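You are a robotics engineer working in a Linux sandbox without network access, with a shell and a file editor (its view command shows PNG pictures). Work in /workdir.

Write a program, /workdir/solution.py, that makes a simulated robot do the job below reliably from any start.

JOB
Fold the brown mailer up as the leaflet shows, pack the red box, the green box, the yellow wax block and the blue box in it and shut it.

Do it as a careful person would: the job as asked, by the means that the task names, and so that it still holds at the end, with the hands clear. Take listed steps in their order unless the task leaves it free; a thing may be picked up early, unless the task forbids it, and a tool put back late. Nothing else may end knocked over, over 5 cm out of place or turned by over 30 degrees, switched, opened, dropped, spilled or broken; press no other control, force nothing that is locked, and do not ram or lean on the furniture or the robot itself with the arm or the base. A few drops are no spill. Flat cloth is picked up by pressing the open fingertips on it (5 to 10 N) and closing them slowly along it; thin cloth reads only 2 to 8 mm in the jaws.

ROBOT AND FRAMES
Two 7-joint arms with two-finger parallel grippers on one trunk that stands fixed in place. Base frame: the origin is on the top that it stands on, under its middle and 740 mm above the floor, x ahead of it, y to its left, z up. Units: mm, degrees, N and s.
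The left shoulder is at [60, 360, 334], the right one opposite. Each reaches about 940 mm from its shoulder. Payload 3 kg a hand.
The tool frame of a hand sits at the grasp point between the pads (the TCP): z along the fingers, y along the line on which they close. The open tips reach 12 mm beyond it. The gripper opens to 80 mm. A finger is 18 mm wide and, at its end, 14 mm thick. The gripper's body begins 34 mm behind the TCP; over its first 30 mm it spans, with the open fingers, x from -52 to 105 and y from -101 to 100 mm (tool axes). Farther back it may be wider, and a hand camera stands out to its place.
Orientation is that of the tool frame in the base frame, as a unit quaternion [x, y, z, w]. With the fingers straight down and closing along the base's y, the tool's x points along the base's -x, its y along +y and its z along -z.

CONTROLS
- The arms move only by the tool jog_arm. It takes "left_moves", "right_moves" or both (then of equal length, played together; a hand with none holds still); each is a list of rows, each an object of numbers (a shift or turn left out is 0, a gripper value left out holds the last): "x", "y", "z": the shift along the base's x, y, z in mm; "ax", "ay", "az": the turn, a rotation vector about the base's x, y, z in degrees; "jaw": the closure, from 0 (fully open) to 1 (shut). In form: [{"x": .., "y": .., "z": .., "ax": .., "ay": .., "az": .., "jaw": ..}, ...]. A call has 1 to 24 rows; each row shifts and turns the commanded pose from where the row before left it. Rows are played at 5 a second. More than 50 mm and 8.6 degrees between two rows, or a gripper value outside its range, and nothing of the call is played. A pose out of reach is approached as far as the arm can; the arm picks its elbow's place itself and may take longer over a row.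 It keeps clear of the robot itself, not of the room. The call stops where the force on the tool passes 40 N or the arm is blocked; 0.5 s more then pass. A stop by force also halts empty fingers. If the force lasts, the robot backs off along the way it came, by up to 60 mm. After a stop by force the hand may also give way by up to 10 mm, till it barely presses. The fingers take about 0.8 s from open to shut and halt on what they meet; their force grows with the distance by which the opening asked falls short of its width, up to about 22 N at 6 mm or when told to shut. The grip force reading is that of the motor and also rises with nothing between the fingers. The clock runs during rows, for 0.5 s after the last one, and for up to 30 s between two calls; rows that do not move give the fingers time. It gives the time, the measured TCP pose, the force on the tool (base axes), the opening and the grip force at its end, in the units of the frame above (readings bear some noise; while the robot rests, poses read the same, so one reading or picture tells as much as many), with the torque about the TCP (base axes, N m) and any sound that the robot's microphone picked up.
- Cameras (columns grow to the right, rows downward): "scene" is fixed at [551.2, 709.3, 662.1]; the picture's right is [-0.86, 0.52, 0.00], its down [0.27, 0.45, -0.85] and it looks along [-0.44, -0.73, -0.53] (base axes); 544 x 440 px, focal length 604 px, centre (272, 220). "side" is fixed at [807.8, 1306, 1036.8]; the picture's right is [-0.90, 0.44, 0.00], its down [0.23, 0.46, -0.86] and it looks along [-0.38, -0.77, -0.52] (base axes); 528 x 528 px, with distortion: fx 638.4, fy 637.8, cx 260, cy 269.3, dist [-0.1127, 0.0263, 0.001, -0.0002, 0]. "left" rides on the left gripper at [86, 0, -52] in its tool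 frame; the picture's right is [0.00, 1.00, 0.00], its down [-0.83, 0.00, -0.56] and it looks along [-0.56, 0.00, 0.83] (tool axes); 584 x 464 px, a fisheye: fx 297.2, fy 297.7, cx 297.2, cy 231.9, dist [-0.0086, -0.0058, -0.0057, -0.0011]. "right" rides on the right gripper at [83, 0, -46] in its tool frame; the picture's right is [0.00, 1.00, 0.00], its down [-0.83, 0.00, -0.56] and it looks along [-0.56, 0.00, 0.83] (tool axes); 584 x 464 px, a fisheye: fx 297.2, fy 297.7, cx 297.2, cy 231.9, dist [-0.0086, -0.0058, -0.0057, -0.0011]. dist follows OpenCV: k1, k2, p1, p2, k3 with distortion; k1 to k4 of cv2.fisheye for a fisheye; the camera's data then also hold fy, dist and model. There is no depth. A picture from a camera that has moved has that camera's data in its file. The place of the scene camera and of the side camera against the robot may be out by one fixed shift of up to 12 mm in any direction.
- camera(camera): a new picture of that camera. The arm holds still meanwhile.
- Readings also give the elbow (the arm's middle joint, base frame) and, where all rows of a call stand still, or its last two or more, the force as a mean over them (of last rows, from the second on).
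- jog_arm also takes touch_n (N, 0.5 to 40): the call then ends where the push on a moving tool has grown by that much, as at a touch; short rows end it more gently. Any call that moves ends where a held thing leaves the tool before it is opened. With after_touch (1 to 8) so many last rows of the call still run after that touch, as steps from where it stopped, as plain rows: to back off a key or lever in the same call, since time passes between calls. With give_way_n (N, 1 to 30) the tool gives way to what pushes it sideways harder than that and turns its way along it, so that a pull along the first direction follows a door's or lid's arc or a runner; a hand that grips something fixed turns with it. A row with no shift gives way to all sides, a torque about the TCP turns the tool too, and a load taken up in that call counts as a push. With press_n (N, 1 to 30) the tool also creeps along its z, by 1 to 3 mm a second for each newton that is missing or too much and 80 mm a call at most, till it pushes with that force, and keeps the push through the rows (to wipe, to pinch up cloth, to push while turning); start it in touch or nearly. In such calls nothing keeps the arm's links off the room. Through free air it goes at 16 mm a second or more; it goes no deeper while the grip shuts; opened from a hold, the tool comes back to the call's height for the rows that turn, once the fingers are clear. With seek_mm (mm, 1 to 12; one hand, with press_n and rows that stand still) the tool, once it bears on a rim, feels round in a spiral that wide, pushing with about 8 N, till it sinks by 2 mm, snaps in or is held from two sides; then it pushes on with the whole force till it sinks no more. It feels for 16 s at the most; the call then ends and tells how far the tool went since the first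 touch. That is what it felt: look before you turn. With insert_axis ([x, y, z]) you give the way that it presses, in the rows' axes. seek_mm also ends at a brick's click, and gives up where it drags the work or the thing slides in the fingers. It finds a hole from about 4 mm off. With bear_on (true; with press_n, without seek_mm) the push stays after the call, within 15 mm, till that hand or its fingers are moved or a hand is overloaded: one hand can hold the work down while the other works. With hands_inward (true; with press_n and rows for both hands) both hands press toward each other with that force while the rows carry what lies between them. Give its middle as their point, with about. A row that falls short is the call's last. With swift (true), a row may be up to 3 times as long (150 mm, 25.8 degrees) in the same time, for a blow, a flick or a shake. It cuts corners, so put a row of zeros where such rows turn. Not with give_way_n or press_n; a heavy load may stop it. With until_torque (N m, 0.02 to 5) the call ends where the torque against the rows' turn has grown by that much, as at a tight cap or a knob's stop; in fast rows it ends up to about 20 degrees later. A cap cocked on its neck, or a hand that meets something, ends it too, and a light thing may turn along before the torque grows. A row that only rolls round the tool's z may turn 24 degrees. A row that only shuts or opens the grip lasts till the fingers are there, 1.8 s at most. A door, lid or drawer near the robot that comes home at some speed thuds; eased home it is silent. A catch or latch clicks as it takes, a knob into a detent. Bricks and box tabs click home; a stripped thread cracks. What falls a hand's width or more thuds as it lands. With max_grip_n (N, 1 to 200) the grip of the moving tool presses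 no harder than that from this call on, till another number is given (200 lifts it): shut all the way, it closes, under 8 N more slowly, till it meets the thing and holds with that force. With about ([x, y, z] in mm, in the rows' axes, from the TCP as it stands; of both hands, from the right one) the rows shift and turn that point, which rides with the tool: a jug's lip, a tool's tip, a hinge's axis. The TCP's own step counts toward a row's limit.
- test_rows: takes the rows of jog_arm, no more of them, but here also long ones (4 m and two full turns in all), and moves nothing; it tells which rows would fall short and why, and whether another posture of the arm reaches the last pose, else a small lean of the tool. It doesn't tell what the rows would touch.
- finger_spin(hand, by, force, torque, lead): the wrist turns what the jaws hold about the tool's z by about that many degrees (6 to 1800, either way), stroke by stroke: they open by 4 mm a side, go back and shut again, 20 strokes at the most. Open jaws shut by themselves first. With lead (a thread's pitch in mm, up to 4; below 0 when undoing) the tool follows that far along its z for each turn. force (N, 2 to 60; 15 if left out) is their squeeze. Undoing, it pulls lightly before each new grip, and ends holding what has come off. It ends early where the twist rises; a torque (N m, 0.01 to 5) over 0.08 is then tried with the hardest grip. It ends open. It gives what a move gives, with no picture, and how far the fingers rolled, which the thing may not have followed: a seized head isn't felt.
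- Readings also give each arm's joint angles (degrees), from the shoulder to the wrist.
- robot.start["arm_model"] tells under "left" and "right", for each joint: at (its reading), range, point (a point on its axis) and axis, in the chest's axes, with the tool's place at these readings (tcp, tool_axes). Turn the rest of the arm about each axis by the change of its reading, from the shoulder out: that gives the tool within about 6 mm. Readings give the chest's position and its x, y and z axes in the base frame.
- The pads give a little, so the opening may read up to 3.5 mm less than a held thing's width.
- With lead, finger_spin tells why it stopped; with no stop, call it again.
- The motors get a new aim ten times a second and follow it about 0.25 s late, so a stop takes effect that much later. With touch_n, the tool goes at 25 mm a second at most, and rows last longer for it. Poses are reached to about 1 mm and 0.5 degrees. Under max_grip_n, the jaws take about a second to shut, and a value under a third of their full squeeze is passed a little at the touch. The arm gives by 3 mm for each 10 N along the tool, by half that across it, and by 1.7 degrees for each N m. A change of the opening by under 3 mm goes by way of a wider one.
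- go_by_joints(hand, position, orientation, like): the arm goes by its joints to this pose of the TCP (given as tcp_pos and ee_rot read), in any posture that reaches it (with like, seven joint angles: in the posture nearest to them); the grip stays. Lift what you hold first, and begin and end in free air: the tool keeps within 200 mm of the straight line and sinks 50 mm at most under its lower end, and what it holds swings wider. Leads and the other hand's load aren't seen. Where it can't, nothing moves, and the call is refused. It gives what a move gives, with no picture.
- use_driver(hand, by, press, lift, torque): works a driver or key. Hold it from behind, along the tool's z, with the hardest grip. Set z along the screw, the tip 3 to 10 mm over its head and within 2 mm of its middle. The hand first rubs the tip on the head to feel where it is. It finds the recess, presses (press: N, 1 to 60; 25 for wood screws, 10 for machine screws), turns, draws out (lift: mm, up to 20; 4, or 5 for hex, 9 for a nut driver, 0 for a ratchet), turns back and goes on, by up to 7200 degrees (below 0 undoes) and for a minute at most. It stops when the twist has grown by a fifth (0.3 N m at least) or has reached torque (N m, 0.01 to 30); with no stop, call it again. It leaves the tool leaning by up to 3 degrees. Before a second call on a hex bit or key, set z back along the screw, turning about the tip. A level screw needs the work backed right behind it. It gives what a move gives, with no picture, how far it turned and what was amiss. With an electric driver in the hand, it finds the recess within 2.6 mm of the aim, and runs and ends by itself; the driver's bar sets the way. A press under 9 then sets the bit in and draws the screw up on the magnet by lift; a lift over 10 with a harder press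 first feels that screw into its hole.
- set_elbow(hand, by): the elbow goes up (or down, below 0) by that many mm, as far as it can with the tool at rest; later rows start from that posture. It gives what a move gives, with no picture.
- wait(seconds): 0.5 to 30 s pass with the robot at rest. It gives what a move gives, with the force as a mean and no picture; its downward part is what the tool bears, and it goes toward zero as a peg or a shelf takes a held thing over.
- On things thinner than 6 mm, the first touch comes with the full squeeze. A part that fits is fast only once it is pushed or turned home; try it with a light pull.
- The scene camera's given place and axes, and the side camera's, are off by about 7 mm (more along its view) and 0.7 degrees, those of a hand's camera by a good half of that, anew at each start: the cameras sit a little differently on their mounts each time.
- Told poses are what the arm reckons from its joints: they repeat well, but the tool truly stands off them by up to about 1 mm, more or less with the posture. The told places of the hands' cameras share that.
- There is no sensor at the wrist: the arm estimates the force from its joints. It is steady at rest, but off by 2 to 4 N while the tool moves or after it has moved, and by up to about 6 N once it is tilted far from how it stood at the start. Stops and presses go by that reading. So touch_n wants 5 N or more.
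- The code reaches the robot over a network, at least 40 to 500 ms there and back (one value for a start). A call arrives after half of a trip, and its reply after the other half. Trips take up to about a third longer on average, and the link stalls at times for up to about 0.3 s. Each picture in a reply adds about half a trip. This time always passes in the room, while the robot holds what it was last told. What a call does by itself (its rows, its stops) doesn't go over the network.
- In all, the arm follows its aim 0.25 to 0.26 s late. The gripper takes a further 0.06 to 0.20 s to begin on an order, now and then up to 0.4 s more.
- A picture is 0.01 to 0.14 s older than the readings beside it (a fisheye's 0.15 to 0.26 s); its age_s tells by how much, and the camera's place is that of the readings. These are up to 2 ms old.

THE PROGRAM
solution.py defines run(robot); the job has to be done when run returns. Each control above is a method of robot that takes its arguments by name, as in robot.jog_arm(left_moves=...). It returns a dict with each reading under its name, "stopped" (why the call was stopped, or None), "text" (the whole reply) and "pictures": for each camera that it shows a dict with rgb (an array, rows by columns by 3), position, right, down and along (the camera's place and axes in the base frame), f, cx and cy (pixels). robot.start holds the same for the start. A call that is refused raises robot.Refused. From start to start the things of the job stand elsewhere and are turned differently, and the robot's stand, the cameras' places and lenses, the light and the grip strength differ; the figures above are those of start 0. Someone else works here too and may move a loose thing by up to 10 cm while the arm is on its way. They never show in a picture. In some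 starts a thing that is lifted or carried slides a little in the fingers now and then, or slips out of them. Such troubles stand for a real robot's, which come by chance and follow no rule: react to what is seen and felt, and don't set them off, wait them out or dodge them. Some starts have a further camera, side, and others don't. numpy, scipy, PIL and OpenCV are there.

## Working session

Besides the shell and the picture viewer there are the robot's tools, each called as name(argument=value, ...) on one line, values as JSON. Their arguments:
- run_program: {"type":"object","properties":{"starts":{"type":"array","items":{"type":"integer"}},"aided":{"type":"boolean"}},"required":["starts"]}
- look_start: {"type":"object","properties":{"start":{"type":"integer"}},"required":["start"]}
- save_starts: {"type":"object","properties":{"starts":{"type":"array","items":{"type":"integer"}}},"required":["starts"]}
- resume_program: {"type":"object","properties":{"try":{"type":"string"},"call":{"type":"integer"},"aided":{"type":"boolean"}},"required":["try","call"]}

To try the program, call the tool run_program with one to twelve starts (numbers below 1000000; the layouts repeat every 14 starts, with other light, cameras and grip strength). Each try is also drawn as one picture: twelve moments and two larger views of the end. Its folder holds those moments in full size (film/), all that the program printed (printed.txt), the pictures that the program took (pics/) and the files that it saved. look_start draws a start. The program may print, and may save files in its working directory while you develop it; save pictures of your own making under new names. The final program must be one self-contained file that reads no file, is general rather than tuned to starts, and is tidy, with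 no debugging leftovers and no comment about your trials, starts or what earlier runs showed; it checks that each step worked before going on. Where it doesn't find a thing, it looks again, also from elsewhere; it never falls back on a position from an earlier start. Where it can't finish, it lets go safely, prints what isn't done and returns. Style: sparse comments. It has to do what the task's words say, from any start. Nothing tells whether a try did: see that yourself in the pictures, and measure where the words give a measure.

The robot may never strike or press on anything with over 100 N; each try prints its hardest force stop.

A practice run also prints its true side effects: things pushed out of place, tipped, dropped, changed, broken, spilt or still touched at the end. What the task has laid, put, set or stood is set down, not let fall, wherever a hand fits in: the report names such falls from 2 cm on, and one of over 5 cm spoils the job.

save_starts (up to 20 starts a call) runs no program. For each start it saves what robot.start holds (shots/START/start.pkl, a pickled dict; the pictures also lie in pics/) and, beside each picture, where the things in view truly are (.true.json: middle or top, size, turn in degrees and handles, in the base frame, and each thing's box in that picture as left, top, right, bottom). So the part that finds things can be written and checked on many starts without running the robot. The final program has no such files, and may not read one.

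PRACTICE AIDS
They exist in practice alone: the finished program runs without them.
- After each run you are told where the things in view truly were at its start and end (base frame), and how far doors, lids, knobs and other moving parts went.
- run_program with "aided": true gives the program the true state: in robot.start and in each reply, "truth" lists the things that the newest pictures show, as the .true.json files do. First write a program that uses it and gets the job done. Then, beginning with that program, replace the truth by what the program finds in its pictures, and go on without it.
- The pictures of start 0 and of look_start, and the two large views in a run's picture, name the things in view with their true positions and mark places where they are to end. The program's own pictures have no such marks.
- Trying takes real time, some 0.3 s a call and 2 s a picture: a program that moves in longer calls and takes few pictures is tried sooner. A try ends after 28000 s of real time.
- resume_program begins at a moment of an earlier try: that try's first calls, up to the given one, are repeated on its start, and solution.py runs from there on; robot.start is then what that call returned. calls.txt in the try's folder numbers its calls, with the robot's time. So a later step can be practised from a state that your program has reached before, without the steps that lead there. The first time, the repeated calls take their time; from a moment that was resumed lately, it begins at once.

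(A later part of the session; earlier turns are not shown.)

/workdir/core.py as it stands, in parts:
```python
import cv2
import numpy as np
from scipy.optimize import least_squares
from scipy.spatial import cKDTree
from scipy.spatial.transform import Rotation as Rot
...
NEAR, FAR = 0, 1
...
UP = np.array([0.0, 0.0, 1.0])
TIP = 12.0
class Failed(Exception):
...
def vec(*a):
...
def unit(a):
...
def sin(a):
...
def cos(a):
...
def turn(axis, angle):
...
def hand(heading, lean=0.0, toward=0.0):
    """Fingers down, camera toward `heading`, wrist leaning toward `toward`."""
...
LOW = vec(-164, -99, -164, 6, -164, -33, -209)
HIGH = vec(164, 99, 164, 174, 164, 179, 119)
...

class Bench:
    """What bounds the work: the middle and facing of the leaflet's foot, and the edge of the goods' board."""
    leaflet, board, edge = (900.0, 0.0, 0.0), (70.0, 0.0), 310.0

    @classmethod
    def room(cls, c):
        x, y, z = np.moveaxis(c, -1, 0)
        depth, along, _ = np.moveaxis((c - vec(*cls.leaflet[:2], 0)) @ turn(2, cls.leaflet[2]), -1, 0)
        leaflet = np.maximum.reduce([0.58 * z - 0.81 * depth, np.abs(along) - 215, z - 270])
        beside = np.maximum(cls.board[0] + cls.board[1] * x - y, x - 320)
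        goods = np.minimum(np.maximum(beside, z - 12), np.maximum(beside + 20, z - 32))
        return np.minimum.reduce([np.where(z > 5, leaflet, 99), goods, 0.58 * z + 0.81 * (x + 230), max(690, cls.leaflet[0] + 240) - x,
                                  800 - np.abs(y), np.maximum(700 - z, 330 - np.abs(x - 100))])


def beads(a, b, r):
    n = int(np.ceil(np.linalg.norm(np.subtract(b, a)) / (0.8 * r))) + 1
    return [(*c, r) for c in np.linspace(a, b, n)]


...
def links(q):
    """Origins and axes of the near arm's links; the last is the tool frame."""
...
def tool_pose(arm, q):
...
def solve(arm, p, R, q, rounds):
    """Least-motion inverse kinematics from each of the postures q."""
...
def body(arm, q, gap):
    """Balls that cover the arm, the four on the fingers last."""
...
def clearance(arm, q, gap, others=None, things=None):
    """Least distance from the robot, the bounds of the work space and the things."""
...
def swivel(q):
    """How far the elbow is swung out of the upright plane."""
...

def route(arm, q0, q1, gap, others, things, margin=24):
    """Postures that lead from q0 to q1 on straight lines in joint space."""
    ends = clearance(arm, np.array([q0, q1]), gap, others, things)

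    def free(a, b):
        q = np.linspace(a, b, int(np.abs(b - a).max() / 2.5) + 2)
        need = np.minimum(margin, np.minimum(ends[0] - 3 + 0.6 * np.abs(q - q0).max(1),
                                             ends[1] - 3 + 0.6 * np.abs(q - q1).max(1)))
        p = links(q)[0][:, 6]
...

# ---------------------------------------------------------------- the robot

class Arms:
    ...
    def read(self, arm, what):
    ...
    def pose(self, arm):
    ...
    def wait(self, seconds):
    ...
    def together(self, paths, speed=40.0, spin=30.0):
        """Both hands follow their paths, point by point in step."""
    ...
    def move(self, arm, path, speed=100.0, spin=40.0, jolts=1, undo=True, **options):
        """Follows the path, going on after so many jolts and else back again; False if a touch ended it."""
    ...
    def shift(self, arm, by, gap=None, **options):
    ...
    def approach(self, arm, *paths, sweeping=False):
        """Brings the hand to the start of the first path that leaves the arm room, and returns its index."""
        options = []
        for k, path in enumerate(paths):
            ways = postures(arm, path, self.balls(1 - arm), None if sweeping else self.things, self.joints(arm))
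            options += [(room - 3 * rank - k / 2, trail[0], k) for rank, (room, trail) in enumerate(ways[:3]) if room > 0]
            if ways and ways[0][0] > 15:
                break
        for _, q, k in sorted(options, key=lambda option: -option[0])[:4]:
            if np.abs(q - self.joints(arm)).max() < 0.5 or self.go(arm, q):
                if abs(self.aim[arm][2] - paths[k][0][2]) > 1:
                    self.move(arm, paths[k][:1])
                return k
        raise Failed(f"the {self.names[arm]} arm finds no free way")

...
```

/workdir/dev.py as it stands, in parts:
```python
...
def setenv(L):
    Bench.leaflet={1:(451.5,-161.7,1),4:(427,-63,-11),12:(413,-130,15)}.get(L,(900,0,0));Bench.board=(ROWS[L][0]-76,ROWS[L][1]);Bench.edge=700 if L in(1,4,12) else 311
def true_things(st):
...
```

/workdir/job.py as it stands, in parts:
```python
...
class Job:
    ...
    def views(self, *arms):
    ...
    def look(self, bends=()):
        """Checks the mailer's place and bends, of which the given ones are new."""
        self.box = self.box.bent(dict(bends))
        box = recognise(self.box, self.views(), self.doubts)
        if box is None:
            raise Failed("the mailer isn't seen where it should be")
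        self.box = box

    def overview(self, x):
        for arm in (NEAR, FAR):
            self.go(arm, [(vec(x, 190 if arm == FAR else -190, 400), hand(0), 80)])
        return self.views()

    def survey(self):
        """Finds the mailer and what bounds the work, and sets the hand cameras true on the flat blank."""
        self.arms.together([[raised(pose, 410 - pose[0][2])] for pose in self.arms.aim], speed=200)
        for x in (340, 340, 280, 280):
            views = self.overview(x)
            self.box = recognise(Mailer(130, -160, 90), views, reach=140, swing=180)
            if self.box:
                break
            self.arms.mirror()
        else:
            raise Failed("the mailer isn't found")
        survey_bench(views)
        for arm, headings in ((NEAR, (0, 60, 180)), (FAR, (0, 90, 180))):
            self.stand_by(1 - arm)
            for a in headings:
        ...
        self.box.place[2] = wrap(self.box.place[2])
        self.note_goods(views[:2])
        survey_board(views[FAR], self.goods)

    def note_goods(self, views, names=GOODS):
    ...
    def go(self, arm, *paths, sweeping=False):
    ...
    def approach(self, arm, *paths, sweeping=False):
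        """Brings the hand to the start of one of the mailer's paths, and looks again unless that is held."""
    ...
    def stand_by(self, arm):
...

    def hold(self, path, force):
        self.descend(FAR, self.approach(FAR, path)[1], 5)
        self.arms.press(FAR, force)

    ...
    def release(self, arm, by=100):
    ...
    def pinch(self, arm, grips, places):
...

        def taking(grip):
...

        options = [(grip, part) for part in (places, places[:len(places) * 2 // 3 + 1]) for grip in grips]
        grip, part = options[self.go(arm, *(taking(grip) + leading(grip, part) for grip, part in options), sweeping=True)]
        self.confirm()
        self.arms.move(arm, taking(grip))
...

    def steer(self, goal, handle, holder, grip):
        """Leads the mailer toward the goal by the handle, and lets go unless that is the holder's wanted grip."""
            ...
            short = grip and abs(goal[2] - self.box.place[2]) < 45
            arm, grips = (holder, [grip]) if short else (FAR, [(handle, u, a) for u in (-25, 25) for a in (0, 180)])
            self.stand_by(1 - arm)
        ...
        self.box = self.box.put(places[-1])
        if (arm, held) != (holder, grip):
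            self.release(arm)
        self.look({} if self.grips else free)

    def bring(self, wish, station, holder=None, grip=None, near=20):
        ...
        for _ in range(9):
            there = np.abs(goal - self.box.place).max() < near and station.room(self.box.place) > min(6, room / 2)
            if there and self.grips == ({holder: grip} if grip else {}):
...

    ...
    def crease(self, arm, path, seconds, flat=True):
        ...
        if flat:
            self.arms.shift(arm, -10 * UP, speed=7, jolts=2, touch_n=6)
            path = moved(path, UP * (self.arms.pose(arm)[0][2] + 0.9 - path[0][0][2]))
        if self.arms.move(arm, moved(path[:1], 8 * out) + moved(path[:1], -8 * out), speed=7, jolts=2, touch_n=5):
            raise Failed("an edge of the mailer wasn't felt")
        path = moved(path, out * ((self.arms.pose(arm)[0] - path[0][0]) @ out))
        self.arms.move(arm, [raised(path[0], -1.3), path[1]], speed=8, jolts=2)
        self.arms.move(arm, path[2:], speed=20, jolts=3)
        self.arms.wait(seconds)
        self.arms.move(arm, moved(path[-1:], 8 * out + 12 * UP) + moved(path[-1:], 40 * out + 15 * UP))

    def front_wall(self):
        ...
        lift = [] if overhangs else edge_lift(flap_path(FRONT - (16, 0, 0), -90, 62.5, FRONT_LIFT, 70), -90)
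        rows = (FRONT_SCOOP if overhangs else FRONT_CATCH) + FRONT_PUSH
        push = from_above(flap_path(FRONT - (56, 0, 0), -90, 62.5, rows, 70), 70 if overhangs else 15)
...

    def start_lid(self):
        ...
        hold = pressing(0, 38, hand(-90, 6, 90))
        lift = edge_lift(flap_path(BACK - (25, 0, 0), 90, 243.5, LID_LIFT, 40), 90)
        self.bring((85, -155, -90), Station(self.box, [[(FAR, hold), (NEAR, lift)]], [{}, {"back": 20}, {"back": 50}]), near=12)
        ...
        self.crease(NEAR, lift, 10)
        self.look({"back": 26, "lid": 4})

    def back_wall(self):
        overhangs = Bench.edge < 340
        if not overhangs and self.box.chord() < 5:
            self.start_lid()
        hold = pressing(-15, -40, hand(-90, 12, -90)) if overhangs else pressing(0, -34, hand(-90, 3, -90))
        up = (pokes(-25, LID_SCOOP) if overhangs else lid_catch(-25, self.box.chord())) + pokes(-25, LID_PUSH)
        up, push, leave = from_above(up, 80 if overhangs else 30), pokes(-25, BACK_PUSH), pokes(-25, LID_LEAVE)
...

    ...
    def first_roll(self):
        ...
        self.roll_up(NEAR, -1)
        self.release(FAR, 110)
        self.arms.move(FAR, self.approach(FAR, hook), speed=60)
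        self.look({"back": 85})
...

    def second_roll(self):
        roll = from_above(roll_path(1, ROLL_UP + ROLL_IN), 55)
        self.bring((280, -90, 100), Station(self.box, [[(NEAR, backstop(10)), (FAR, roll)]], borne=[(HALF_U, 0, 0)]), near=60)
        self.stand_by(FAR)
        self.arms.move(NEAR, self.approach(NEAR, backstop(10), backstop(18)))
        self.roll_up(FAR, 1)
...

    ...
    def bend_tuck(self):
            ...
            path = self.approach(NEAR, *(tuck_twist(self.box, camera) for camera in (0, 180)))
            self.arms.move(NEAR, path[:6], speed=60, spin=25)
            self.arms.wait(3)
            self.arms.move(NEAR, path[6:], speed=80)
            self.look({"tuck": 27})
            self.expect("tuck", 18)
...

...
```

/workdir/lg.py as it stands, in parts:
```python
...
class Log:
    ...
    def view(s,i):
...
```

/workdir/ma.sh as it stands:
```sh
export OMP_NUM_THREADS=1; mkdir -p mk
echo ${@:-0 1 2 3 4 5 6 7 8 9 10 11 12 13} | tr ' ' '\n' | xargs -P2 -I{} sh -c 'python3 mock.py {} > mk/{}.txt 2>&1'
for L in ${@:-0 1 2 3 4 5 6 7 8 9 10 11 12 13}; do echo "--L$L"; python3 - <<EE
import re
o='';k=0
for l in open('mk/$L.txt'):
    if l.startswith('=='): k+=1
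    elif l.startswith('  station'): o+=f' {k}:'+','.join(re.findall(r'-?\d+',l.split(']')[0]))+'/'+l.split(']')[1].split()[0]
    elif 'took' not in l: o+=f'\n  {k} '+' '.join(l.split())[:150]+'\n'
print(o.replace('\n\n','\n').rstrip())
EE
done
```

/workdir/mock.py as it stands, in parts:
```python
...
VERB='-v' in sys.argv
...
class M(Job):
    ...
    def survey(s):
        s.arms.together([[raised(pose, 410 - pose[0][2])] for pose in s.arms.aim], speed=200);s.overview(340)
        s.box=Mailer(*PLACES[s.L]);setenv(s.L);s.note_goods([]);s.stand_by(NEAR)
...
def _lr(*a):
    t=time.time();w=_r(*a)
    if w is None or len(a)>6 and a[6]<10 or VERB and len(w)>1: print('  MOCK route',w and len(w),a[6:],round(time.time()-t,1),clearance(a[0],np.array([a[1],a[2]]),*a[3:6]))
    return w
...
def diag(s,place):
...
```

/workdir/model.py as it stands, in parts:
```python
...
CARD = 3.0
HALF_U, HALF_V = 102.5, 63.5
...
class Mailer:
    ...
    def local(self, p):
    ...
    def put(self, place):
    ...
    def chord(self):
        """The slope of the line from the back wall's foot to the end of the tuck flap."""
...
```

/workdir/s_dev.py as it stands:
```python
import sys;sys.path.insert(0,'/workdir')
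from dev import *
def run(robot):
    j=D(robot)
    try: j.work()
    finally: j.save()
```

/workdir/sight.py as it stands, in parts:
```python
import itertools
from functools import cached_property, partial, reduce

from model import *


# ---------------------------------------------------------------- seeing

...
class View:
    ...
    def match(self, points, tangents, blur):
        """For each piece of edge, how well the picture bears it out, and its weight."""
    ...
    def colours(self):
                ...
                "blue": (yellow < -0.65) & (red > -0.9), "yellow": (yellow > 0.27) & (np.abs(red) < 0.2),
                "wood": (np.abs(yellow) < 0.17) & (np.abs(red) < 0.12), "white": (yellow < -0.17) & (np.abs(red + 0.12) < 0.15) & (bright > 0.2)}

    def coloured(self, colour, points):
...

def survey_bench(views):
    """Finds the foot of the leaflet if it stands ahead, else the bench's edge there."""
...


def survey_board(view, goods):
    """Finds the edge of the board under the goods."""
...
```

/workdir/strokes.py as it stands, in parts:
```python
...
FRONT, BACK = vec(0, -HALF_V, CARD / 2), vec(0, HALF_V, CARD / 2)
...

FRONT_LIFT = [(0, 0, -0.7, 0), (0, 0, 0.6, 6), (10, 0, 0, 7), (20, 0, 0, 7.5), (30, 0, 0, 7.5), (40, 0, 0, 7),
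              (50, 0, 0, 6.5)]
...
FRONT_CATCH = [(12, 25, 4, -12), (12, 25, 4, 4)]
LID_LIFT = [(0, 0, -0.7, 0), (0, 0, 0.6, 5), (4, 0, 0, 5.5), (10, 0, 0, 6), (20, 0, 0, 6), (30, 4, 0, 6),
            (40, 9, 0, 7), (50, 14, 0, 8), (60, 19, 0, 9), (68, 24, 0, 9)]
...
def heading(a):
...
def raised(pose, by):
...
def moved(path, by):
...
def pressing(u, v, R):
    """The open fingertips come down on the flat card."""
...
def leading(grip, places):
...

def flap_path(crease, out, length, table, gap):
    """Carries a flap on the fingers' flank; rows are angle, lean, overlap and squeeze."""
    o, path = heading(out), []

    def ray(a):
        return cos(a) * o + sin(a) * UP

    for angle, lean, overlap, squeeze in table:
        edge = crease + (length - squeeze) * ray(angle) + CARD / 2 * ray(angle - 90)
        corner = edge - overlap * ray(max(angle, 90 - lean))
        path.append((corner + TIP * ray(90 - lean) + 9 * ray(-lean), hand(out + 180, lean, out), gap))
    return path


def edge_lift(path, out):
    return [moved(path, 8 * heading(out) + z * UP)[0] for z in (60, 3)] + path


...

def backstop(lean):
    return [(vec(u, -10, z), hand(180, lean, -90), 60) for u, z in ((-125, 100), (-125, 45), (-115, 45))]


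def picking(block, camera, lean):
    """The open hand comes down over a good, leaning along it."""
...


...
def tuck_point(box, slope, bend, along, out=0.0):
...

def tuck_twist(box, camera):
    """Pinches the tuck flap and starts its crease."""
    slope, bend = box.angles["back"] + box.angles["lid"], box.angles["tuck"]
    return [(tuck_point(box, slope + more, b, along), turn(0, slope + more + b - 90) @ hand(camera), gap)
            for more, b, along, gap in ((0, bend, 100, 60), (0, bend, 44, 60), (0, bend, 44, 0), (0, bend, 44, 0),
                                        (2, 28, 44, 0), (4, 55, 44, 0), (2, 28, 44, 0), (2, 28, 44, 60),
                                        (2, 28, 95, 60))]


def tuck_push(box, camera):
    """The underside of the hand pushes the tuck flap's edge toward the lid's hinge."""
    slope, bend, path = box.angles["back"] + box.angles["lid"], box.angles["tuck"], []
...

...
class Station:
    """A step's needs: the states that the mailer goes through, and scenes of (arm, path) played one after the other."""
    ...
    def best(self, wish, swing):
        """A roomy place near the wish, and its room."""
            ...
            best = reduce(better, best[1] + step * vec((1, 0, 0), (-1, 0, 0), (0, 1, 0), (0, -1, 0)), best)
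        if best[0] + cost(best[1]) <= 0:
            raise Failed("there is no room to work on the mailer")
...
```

```bash
cd /workdir; cp s_dev.py solution.py; python3 - <<'E'
import re
def sub(f,a,b,n=1):
    s=open(f).read();assert s.count(a)>=1,(f,a);open(f,'w').write(s.replace(a,b))
open('ed.py','w').write('''def sub(f,a,b):
    s=open(f).read();assert s.count(a)==1,(f,s.count(a),a);open(f,'w').write(s.replace(a,b))
def block(f,a,b,new):
    s=open(f).read();assert s.count(a)==1,(f,s.count(a),a);i=s.index(a);j=s.index(b,i+1) if b else len(s);open(f,'w').write(s[:i]+new+s[j:])
''')
from ed import *
block('core.py','class Bench:','def beads','''class Bench:
    """What bounds the work: the leaflet's foot (middle and facing), the edge of the goods' board, the bench's edge."""
    leaflet, board, edge = (900.0, 0.0, 0.0), (70.0, 0.0), None

    @classmethod
    def room(cls, c):
        x, y, z = np.moveaxis(c, -1, 0)
        walls = np.minimum.reduce([0.58 * z + 0.81 * (x + 230), 800 - np.abs(y), np.maximum(700 - z, 330 - np.abs(x - 100))])
        if cls.edge is None:
            return np.minimum.reduce([walls, 620 - x, np.maximum(z - 310, 200 - x)])
        depth, along, _ = np.moveaxis((c - vec(*cls.leaflet[:2], 0)) @ turn(2, cls.leaflet[2]), -1, 0)
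        leaflet = np.maximum.reduce([0.58 * z - 0.81 * depth, np.abs(along) - 215, z - 270])
        beside = np.maximum(cls.board[0] + cls.board[1] * x - y, x - 320)
        goods = np.minimum(np.maximum(beside, z - 12), np.maximum(beside + 20, z - 32))
        return np.minimum.reduce([walls, np.where(z > 5, leaflet, 99), goods, max(690, cls.leaflet[0] + 240) - x])


''')
block('core.py','def route(','# ---------------------------------------------------------------- the robot','''def route(arm, q0, q1, gap, others, things):
    """A short chain of postures that leads from q0 to q1 on straight lines in joint space."""
    ends = clearance(arm, np.array([q0, q1]), gap, others, things)

    def free(a, b, margin):
        q = np.linspace(a, b, int(np.abs(b - a).max() / 2.5) + 2)
        need = np.minimum(margin, np.minimum(ends[0] - 3 + 0.6 * np.abs(q - q0).max(1),
                                             ends[1] - 3 + 0.6 * np.abs(q - q1).max(1)))
        p = links(q)[0][:, 6]
        if (np.linalg.norm(p - np.linspace(p[0], p[-1], len(p)), axis=1).max() > 170
                or p[:, 2].min() < min(p[0, 2], p[-1, 2]) - 40):
            return False
        return all((clearance(arm, q[k::4], gap, others, things) >= need[k::4]).all()
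                   for k in range(min(4, len(q))))

    if free(q0, q1, 24):
        return [q1]
    vias, rng = [], np.random.default_rng(1)
    for q, by in itertools.product(np.linspace(q0, q1, 5), itertools.product((0, 100), (0,), (0, 60, 130, 200))):
        p, R = tool_pose(arm, q)
        vias.append(solve(arm, p + by, R, q[None], 8)[0][0])
    spread = rng.normal(0, 1, (400, 7)) * rng.uniform(5, 50, (400, 1)) - vec(0, 8, 0, 8, 0, 0, 0)
    vias = np.clip(np.r_[vias, q0 + rng.uniform(-0.1, 1.1, (400, 1)) * (q1 - q0) + spread], LOW + 4, HIGH - 4)
    vias = vias[(np.abs(vias[:, 1]) < 50) & (swivel(vias) < 45)]
    room = clearance(arm, vias, gap, others, things)
    for margin in (24, 12, 6):
        nodes = np.r_[[q1, q0], vias[room > margin + 12][:90]]
        balls = body(arm, nodes, gap)[0][:, ::6]
        cost = np.linalg.norm(balls[:, None] - balls, axis=-1).max(-1) + 80
        for _ in range(250):
            total, onward = dijkstra(cost, indices=0, return_predecessors=True)
            if np.isinf(total[1]):
                break
            way = [1]
            while way[-1] and free(nodes[way[-1]], nodes[onward[way[-1]]], margin):
                way.append(onward[way[-1]])
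            if way[-1] == 0:
                return list(nodes[way[1:]])
            cost[way[-1], onward[way[-1]]] = cost[onward[way[-1]], way[-1]] = 0
    return None


''')
sub('core.py','import cv2\nimport numpy as np\nfrom scipy.optimize import least_squares\n','import itertools\nfrom functools import cached_property, partial, reduce\n\nimport cv2\nimport numpy as np\nfrom scipy.sparse.csgraph import dijkstra\n')
sub('sight.py','import itertools\nfrom functools import cached_property, partial, reduce\n\n','')
block('sight.py','def survey_bench','def survey_board','''def survey_leaflet(views):
    """Finds the foot of the leaflet, if that stands ahead."""
    points = np.moveaxis(np.mgrid[250:520:2, -450:300:2, 0:1][..., 0], 0, -1)
    white = np.any([view.coloured("white", points) for view in views], 0).astype(np.uint8)
    Bench.edge = 700.0
    for contour in cv2.findContours(cv2.morphologyEx(white, cv2.MORPH_CLOSE, np.ones((5, 5))), cv2.RETR_EXTERNAL, cv2.CHAIN_APPROX_SIMPLE)[0]:
        ring = points[tuple(cv2.approxPolyDP(cv2.convexHull(contour), 3, True)[:, 0, ::-1].T)]
        for a, b in zip(ring, np.roll(ring, -1, 0)):
            x, y, _ = (a + b) / 2
            if abs(b[1] - a[1]) > 330 and np.cross(b - a, ring.mean(0) - a)[2] * (b[1] - a[1]) < 0:
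                Bench.leaflet = x, y, np.degrees(np.arctan((a[0] - b[0]) / (b[1] - a[1])))
                return True
    return False


def survey_edge(views):
    """Finds the bench's edge ahead, in pictures taken from over the bench."""
    points = np.moveaxis(np.mgrid[260:380:1.0, -450:60:6, 0:1][..., 0], 0, -1)
    merit = sum(np.multiply(*view.match(points, vec(0, 1, 0), 1)).sum(1) for view in views)
    if merit.max() < 60:
        raise Failed("neither the leaflet nor the bench's edge is seen ahead")
    Bench.edge = points[merit.argmax(), 0, 0]


''')
sub('sight.py','''"wood": (np.abs(yellow) < 0.17) & (np.abs(red) < 0.12), "white"''','"white"')
sub('job.py','''        self.arms.together([[raised(pose, 410 - pose[0][2])] for pose in self.arms.aim], speed=200)
''','''        self.arms.together([[(vec(*p[:2], 410), R, g), (vec(420, y, 410), R, g)]
                            for (p, R, g), y in zip(self.arms.aim, (-220, 220))], speed=200)
''')
sub('job.py','        survey_bench(views)\n','        facing_leaflet = survey_leaflet(views)\n')
sub('job.py','        self.note_goods(views[:2])\n','        if not facing_leaflet:\n            survey_edge(views[2:])\n        self.note_goods(views[:2])\n')
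sub('job.py','''                self.box = box
                return
        raise Failed("the mailer isn't found")
''','''                self.box = box
                for arm in (NEAR, FAR):
                    self.stand_by(arm)
                return
        raise Failed("the mailer isn't found")
''')
sub('job.py','''    def hold(self, path, force):
''','''    def hold(self, path, force):
        self.stand_by(NEAR)
''')
sub('job.py','''    def steer(self, goal''','''    def unpinch(self, arm):
        """Lets go of the front wall, which is rocked off a pad that it clings to."""
        p, R, _ = self.arms.aim[arm]
        for _ in range(3):
            self.arms.move(arm, [(p, R, 60)])
            self.look()
            if abs(self.box.local(p)[1] + HALF_V + CARD) < 20:
                break
            self.arms.move(arm, [(p, R @ turn(0, a), 26) for a in (0, 25, -25, 0)])
        self.release(arm, 110)

    def steer(self, goal''')
sub('job.py','''        if (arm, held) != (holder, grip):
            self.release(arm)
        self.look({} if self.grips else free)
''','''        if (arm, held) == (holder, grip):
            self.look()
        elif handle == "front":
            self.unpinch(arm)
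        else:
            self.release(arm)
            self.look(free)
''')
sub('job.py','for u in (-25, 25) for a in (0, 180)','for u in (-40, 40) for a in (0, 180)')
sub('job.py','        self.release(FAR, 110)\n','        self.unpinch(FAR)\n')
block('strokes.py','def flap_path','def edge_lift','''def flap_path(crease, out, length, table, gap):
    """Carries a flap on the fingers' flanks; rows are angle, lean, and overlap and squeeze of both fingers or each."""
    o, path = heading(out), []

    def ray(a):
        return cos(a) * o + sin(a) * UP

    for angle, lean, overlap, squeeze in table:
        R = hand(out + 180, lean, out)
        corners = (crease + length * ray(angle) + CARD / 2 * ray(angle - 90) - np.outer(squeeze, ray(angle))
                   - np.outer(overlap, ray(max(angle, 90 - lean))) + np.outer((-1, 1), (gap / 2 + 4) * R[:, 1]))
        R = Rot.from_rotvec(np.cross(R[:, 1], unit(corners[1] - corners[0]))).as_matrix() @ R
        path.append((corners.mean(0) - R @ vec(9, 0, TIP), R, gap))
    return path


''')
block('strokes.py','FRONT_LIFT =','FRONT_PUSH','''FRONT_LIFT = [(0, 0, -0.4, 0), (0, 0, 0.6, 0), (0, 0, 0.6, 6), (10, 0, 0, 7), (20, 0, 0, 7.5), (30, 0, 0, 7.5),
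              (40, 0, 0, 7), (50, 0, 0, 6.5)]
''')
block('strokes.py','LID_LIFT =','LID_SCOOP','''LID_LIFT = [(0, 0, (-0.4, -1.4), (0, -3.5)), (0, 0, (0.3, -0.7), (4.5, 1)), (3, 0, (0.3, 0), (5, 1.5)),
            (4.5, 0, (0.3, 10), (5, 1.5)), (4.5, 0, (0.3, 10), 5), (4.5, 0, (0.3, 10), (1.5, 5)), (5, 0, 11, (1.5, 5)),
            (7, 0, 11, 5), (14, 0, 11, 4.5), (22, 1, 11, 4), (30, 4, 11, 4), (40, 9, 11, 4), (50, 14, 11, 4),
            (60, 19, 11, 4), (68, 24, 11, 4)]
''')
sub('job.py','''            self.arms.shift(arm, -10 * UP, speed=7, jolts=2, touch_n=6)
            path = moved(path, UP * (self.arms.pose(arm)[0][2] + 0.9 - path[0][0][2]))
''','''            self.arms.move(arm, [raised(beside, -5)], speed=5, jolts=2)
            path = moved(path, UP * (self.arms.pose(arm)[0][2] + 0.4 - path[0][0][2]))
            self.arms.move(arm, moved(path[:1], 8 * out))
''')
sub('job.py','''        self.arms.move(arm, [raised(path[0], -1.3), path[1]], speed=8, jolts=2)
        self.arms.move(arm, path[2:], speed=20, jolts=3)
''','''        self.arms.move(arm, path[:2], speed=8, jolts=2)
        self.arms.move(arm, path[2:], speed=25, jolts=3)
''')
sub('strokes.py','(0, 0, -0.4, 0), (0, 0, 0.6, 0), (0, 0, 0.6, 6)','(0, 0, -0.4, 0), (0, 0, 0.8, 6)')
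sub('job.py','flap_path(BACK - (25, 0, 0), 90, 243.5, LID_LIFT, 40)','flap_path(BACK, 90, 243.5, LID_LIFT, 48)')
sub('job.py','''        self.look({"back": 26, "lid": 4})
''','''        self.look({"back": 26, "lid": 4})
        if self.box.chord() < 12:
            raise Failed("the lid didn't come up")
''')
sub('job.py','if not overhangs and self.box.chord() < 5:','if not overhangs and self.box.chord() < 12:')
block('strokes.py','def backstop','def picking','''def backstop():
    return [(vec(u, -22, z), hand(180, 20, -90), 70) for u, z in ((-128, 105), (-128, 52), (-115, 52))]


''')
sub('job.py','[[(NEAR, backstop(10)), (FAR, roll)]]','[[(NEAR, backstop()), (FAR, roll)]]')
sub('job.py','self.approach(NEAR, backstop(10), backstop(18))','self.approach(NEAR, backstop())')
block('strokes.py','def tuck_twist','def tuck_push','''def tuck_twist(box, camera):
    """Pinches the tuck flap and starts its crease, bearing down on the lid so that the mailer stays put."""
    now = box.angles["back"] + box.angles["lid"], box.angles["tuck"]
    return [(tuck_point(box, slope, bend, along) - down * UP, turn(0, slope + bend - 90) @ hand(camera), gap)
            for slope, bend, along, down, gap in ((*now, 100, 0, 60), (*now, 44, 0, 60), (*now, 44, 0, 0), (*now, 44, 0, 0),
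                                                  (78, 4, 44, 3, 0), (78, 22, 44, 4, 0), (78, 40, 44, 4, 0),
                                                  (78, 58, 44, 4, 0), (78, 43, 44, 2, 0), (81, 29, 44, 0, 0),
                                                  (81, 29, 44, 0, 60), (81, 29, 95, 0, 60))]


''')
sub('job.py','''            self.arms.move(NEAR, path[:6], speed=60, spin=25)
            self.arms.wait(3)
            self.arms.move(NEAR, path[6:], speed=80)
''','''            self.arms.move(NEAR, path[:4], speed=60)
            self.arms.move(NEAR, path[4:8], speed=40, spin=25)
            self.arms.wait(3)
            self.arms.move(NEAR, path[8:], speed=80)
''')
sub('dev.py','else 311','else 303')
sub('dev.py','{1:(451.5,-161.7,1),4:(427,-63,-11),12:(413,-130,15)}','{1:(449,-158,1),4:(427,-63,-11),12:(415,-135,14.4)}')
sub('mock.py','s.arms.together([[raised(pose, 410 - pose[0][2])] for pose in s.arms.aim], speed=200);s.overview(340)','s.arms.together([[(vec(*p[:2], 410), R, g), (vec(420, y, 410), R, g)] for (p, R, g), y in zip(s.arms.aim, (-220, 220))], speed=200);s.overview(340)')
sub('mock.py',"if w is None or len(a)>6 and a[6]<10 or VERB and len(w)>1","if w is None or time.time()-t>3 or len(w)>3 or VERB and len(w)>1")
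E
time ./ma.sh 0 12 1 4
```

```text
--L0
 2:241,-165,87/12.5 3:225,-130,222/14.0 4:265,-180,100/13.2
  4 plan F 0 [263.4 -18. 112. ] 4
 6:280,-45,126/14.0 7:260,-105,112/14.0 9:265,-105,88/14.0 10:228,-42,-80/14.0
  16 MOCK tight 313 N 36 1 [ 206.6 -174.1 104.1] [ -26. -40. 75. 173. 79. 71. -118.] {'slack': 1}
  17 The mailer is folded, packed and shut.
  17 724.6 329
--L12

  2 Stopped: there is no room to work on the mailer. Not done: raising the back wall, raising the front wall, folding a pair of ears in, raising a side wa
  2 31.7 15
--L1

  2 Stopped: there is no room to work on the mailer. Not done: raising the back wall, raising the front wall, folding a pair of ears in, raising a side wa
  2 31.7 15
--L4

  2 Stopped: there is no room to work on the mailer. Not done: raising the back wall, raising the front wall, folding a pair of ears in, raising a side wa
  2 31.7 15
real	0m52.807s
user	1m3.609s
sys	0m1.079s
```

```bash
cd /workdir && cat > t.py <<'E'
from mock import *
for L,pl in ((1,(118,-175,-98)),(12,(71,-147,-87)),(4,(90,-155,-96))):
  setenv(L)
  for u,sw in ((0,0),(0,1),(-12,0),(-12,1),(-25,0),(-25,1)):
    T=[(a,l,o[::-1] if sw and type(o)==tuple else o,s[::-1] if sw and type(s)==tuple else s) for a,l,o,s in LID_LIFT]
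    hold = pressing(0, 38, hand(-90, 6, 90))
    lift = edge_lift(flap_path(BACK+(u,0,0), 90, 243.5, T, 48), 90)
    st=Station(Mailer(*pl), [[(FAR, hold), (NEAR, lift)]], [{}, {"back": 20}, {"back": 50}])
    print(L,u,sw);diag(st,vec(*pl))
E
python3 t.py | tr '\n' ' ' | sed 's/ \(1\|12\|4\) \(0\|-12\|-25\) \([01]\) /\n\1 \2 \3 /g' | tr -s ' ' | sed 's/\[[^]]*\] \[[-0-9 ]*\]//g'
```

```text
1 0 0 diag [ 118. -175. -98.] [{'bench': 7}, {'bench': 7}, {'bench': 7, 'feet': 6}] F room 9  5 {'trunk': (9, 4)} N room -2  22 {'other': (-2, 21), 'leaf': (5, 3)}
1 0 1 diag [ 118. -175. -98.] [{'bench': 7}, {'bench': 7}, {'bench': 7, 'feet': 6}] F room 9  5 {'trunk': (9, 4)} N room -2  22 {'other': (-2, 21), 'leaf': (7, 3)}
1 -12 0 diag [ 118. -175. -98.] [{'bench': 7}, {'bench': 7}, {'bench': 7, 'feet': 6}] F room 9  5 {'trunk': (9, 4)} N room 0  22 {'other': (0, 21), 'leaf': (3, 3)}
1 -12 1 diag [ 118. -175. -98.] [{'bench': 7}, {'bench': 7}, {'bench': 7, 'feet': 6}] F room 9  5 {'trunk': (9, 4)} N room 0  22 {'other': (0, 21), 'leaf': (6, 3)}
1 -25 0 diag [ 118. -175. -98.] [{'bench': 7}, {'bench': 7}, {'bench': 7, 'feet': 6}] F room 9  5 {'trunk': (9, 4)} N room 2  22 {'other': (3, 21), 'leaf': (2, 3)}
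1 -25 1 diag [ 118. -175. -98.] [{'bench': 7}, {'bench': 7}, {'bench': 7, 'feet': 6}] F room 9  5 {'trunk': (9, 4)} N room 3  22 {'other': (3, 21), 'leaf': (4, 3)}
12 0 0 diag [ 71. -147. -87.] [{}, {}, {'feet': 6}] F room 23  5 {} N room -2  22 {'other': (-2, 21), 'leaf': (10, 3)}
12 0 1 diag [ 71. -147. -87.] [{}, {}, {'feet': 6}] F room 23  5 {} N room -2  22 {'other': (-2, 21), 'leaf': (12, 3)}
12 -12 0 diag [ 71. -147. -87.] [{}, {}, {'feet': 6}] F room 23  5 {} N room 0  22 {'other': (0, 21), 'leaf': (8, 3)}
12 -12 1 diag [ 71. -147. -87.] [{}, {}, {'feet': 6}] F room 23  5 {} N room 0  22 {'other': (0, 21), 'leaf': (10, 3)}
12 -25 0 diag [ 71. -147. -87.] [{}, {}, {'feet': 6}] F room 23  5 {} N room 3  22 {'other': (3, 21), 'leaf': (6, 3)}
12 -25 1 diag [ 71. -147. -87.] [{}, {}, {'feet': 6}] F room 23  5 {} N room 3  22 {'other': (3, 21), 'leaf': (8, 3)}
4 0 0 diag [ 90. -155. -96.] [{}, {'feet': 0}, {'feet': -8}] F room 12  5 {'trunk': (12, 4)} N room -10  22 {'other': (-2, 21), 'leaf': (-10, 3)}
4 0 1 diag [ 90. -155. -96.] [{}, {'feet': 0}, {'feet': -8}] F room 12  5 {'trunk': (12, 4)} N room -10  22 {'other': (-2, 21), 'leaf': (-10, 3)}
4 -12 0 diag [ 90. -155. -96.] [{}, {'feet': 0}, {'feet': -8}] F room 12  5 {'trunk': (12, 4)} N room -9  22 {'other': (0, 21), 'leaf': (-9, 3)}
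4 -12 1 diag [ 90. -155. -96.] [{}, {'feet': 0}, {'feet': -8}] F room 12  5 {'trunk': (12, 4)} N room -9  22 {'other': (0, 21), 'leaf': (-9, 3)}
4 -25 0 diag [ 90. -155. -96.] [{}, {'feet': 0}, {'feet': -8}] F room 12  5 {'trunk': (12, 4)} N room -8  22 {'other': (3, 21), 'leaf': (-8, 3)}
4 -25 1 diag [ 90. -155. -96.] [{}, {'feet': 0}, {'feet': -8}] F room 12  5 {'trunk': (12, 4)} N room -9  22 {'other': (3, 21), 'leaf': (-9, 3)} 
```

```bash
cd /workdir && python3 - <<'E'
from ed import *
block('strokes.py','LID_LIFT =','LID_SCOOP','''LID_LIFT = [(0, 0, (-1.4, -0.4), (-3.5, 0)), (0, 0, (-0.7, 0.3), (1, 4.5)), (3, 0, (0, 0.3), (1.5, 5)),
            (4.5, 0, (10, 0.3), (1.5, 5)), (4.5, 0, (10, 0.3), 5), (4.5, 0, (10, 0.3), (5, 1.5)), (5, 0, 11, (5, 1.5)),
            (7, 0, 11, 5), (14, 0, 11, 4.5), (22, 1, 11, 4), (30, 4, 11, 4), (40, 9, 11, 4), (50, 14, 11, 4),
            (58, 19, 11, 4), (64.5, 24, 11, 4)]
''')
sub('strokes.py','if best[0] + cost(best[1]) <= 0:','if best[0] + cost(best[1]) < -2:')
sub('core.py','enumerate(ways[:3]) if room > 0]','enumerate(ways[:3]) if room > -5]')
sub('job.py','> min(6, room / 2)','> min(6, room / 2, room - 2)')
E
time ./ma.sh 12 1 4 11
```

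```text
--L12
 2:81,-155,-88/3.7
  2 plan N 0 [ 253.6 -152.6 214.3] 4
 2:140,-156,-88/5.6
  2 plan F 0 [ 99.7 -157.5 14. ] 3
 3:215,-158,108/7.7 4:265,-184,100/12.0 5:280,-202,94/14.0 6:239,-34,96/1.4
  6 way [([239.0, -34.0, 96.0], -5)]
  6 way [([239.0, -34.0, 96.0], -5)]
  6 plan N 0 [ 231.5 -169.1 111.9] 4
 7:260,-105,112/14.0 9:265,-105,88/14.0 10:228,-42,-80/14.0
  16 MOCK tight 350 N 36 1 [ 206.6 -174.1 104.1] [ -26. -40. 75. 173. 79. 71. -118.] {'slack': 1}
  17 The mailer is folded, packed and shut.
  17 808.5 366
--L1
 2:111,-166,-99/3.7
  2 plan N 0 [ 287.7 -194.9 214.3] 4
 2:166,-167,-99/6.5
  2 plan F 0 [ 127.1 -161.7 14. ] 5
 3:237,-165,96/7.7
  3 way [([237.0, -165.0, 96.0], 3)]
  3 MOCK unreachable 73 F [ 146.3 -161.1 281. ] [164. 23. -92. 126. 28. 59. 101.]
  3 way [([237.0, -165.0, 96.0], 3)]
 4:295,-217,88/13.7 6:276,-45,90/8.9 7:260,-105,112/14.0 9:265,-105,88/14.0 10:235,-46,-80/14.0
  17 The mailer is folded, packed and shut.
  17 810.0 368
--L4
 2:78,-126,-96/3.7
  2 plan N 0 [ 253.3 -144.9 214.3] 4
  2 MOCK tight 37 N 1 21 [ 401.7 -159.7 10.9] [ 31. 22. -1. 153. -4. 5. 37.] {'leaf': 1}
  2 MOCK tight 38 N 1 21 [ 401.7 -159.7 11.3] [ 31. 22. -1. 153. -4. 5. 37.] {'leaf': 1}
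  2 MOCK tight 39 N 1 20 [ 395.1 -159.1 11.3] [ 32. 22. -1. 154. -4. 5. 37.] {'leaf': 1}
 2:132,-156,-96/4.7
  2 plan F 0 [ 97.6 -152.2 14. ] 6
 3:208,-150,108/7.7 4:265,-180,88/14.0
  4 plan F 0 [297.1 -21.2 112. ] 7
 6:239,-19,96/8.7 7:267,-127,106/13.8 8:278,-101,106/13.7 9:265,-105,88/14.0 10:235,-42,-80/14.0
  17 The mailer is folded, packed and shut.
  17 842.9 387
--L11
 2:271,-165,61/12.5 3:225,-130,222/14.0 4:265,-180,88/14.0 6:280,-45,126/14.0 7:260,-105,112/14.0 9:265,-105,88/14.0 10:228,-42,-80/14.0
  16 MOCK tight 323 N 36 1 [ 206.6 -174.1 104.1] [ -26. -40. 75. 173. 79. 71. -118.] {'slack': 1}
  17 The mailer is folded, packed and shut.
  17 744.2 339
real	2m36.037s
user	4m23.123s
sys	0m1.955s
```

```bash
cd /workdir && python3 - <<'E'
from ed import *
sub('job.py','''        grip, part = options[self.go(arm, *(taking(grip) + leading(grip, part) for grip, part in options), sweeping=True)]
''','''        paths = [taking(grip) + leading(grip, part) for grip, part in options]
        grip, part = options[self.go(arm, *(path + [raised(path[-1], 100)] for path in paths), sweeping=True)]
''')
E
./ma.sh 1; cat solution.py
```

```text
--L1
 2:111,-166,-99/3.7
  2 plan N 0 [ 287.7 -194.9 214.3] 4
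 2:166,-167,-99/6.5
  2 plan F 0 [ 127.1 -161.7 14. ] 5
 3:237,-165,96/7.7
  3 way [([237.0, -165.0, 96.0], 3)]
  3 way [([237.0, -165.0, 96.0], 3)]
 4:295,-217,88/13.7 6:276,-45,90/8.9 7:260,-105,112/14.0 9:265,-105,88/14.0 10:235,-46,-80/14.0
  17 The mailer is folded, packed and shut.
  17 807.4 367
import sys;sys.path.insert(0,'/workdir')
from dev import *
def run(robot):
    j=D(robot)
    try: j.work()
    finally: j.save()
```

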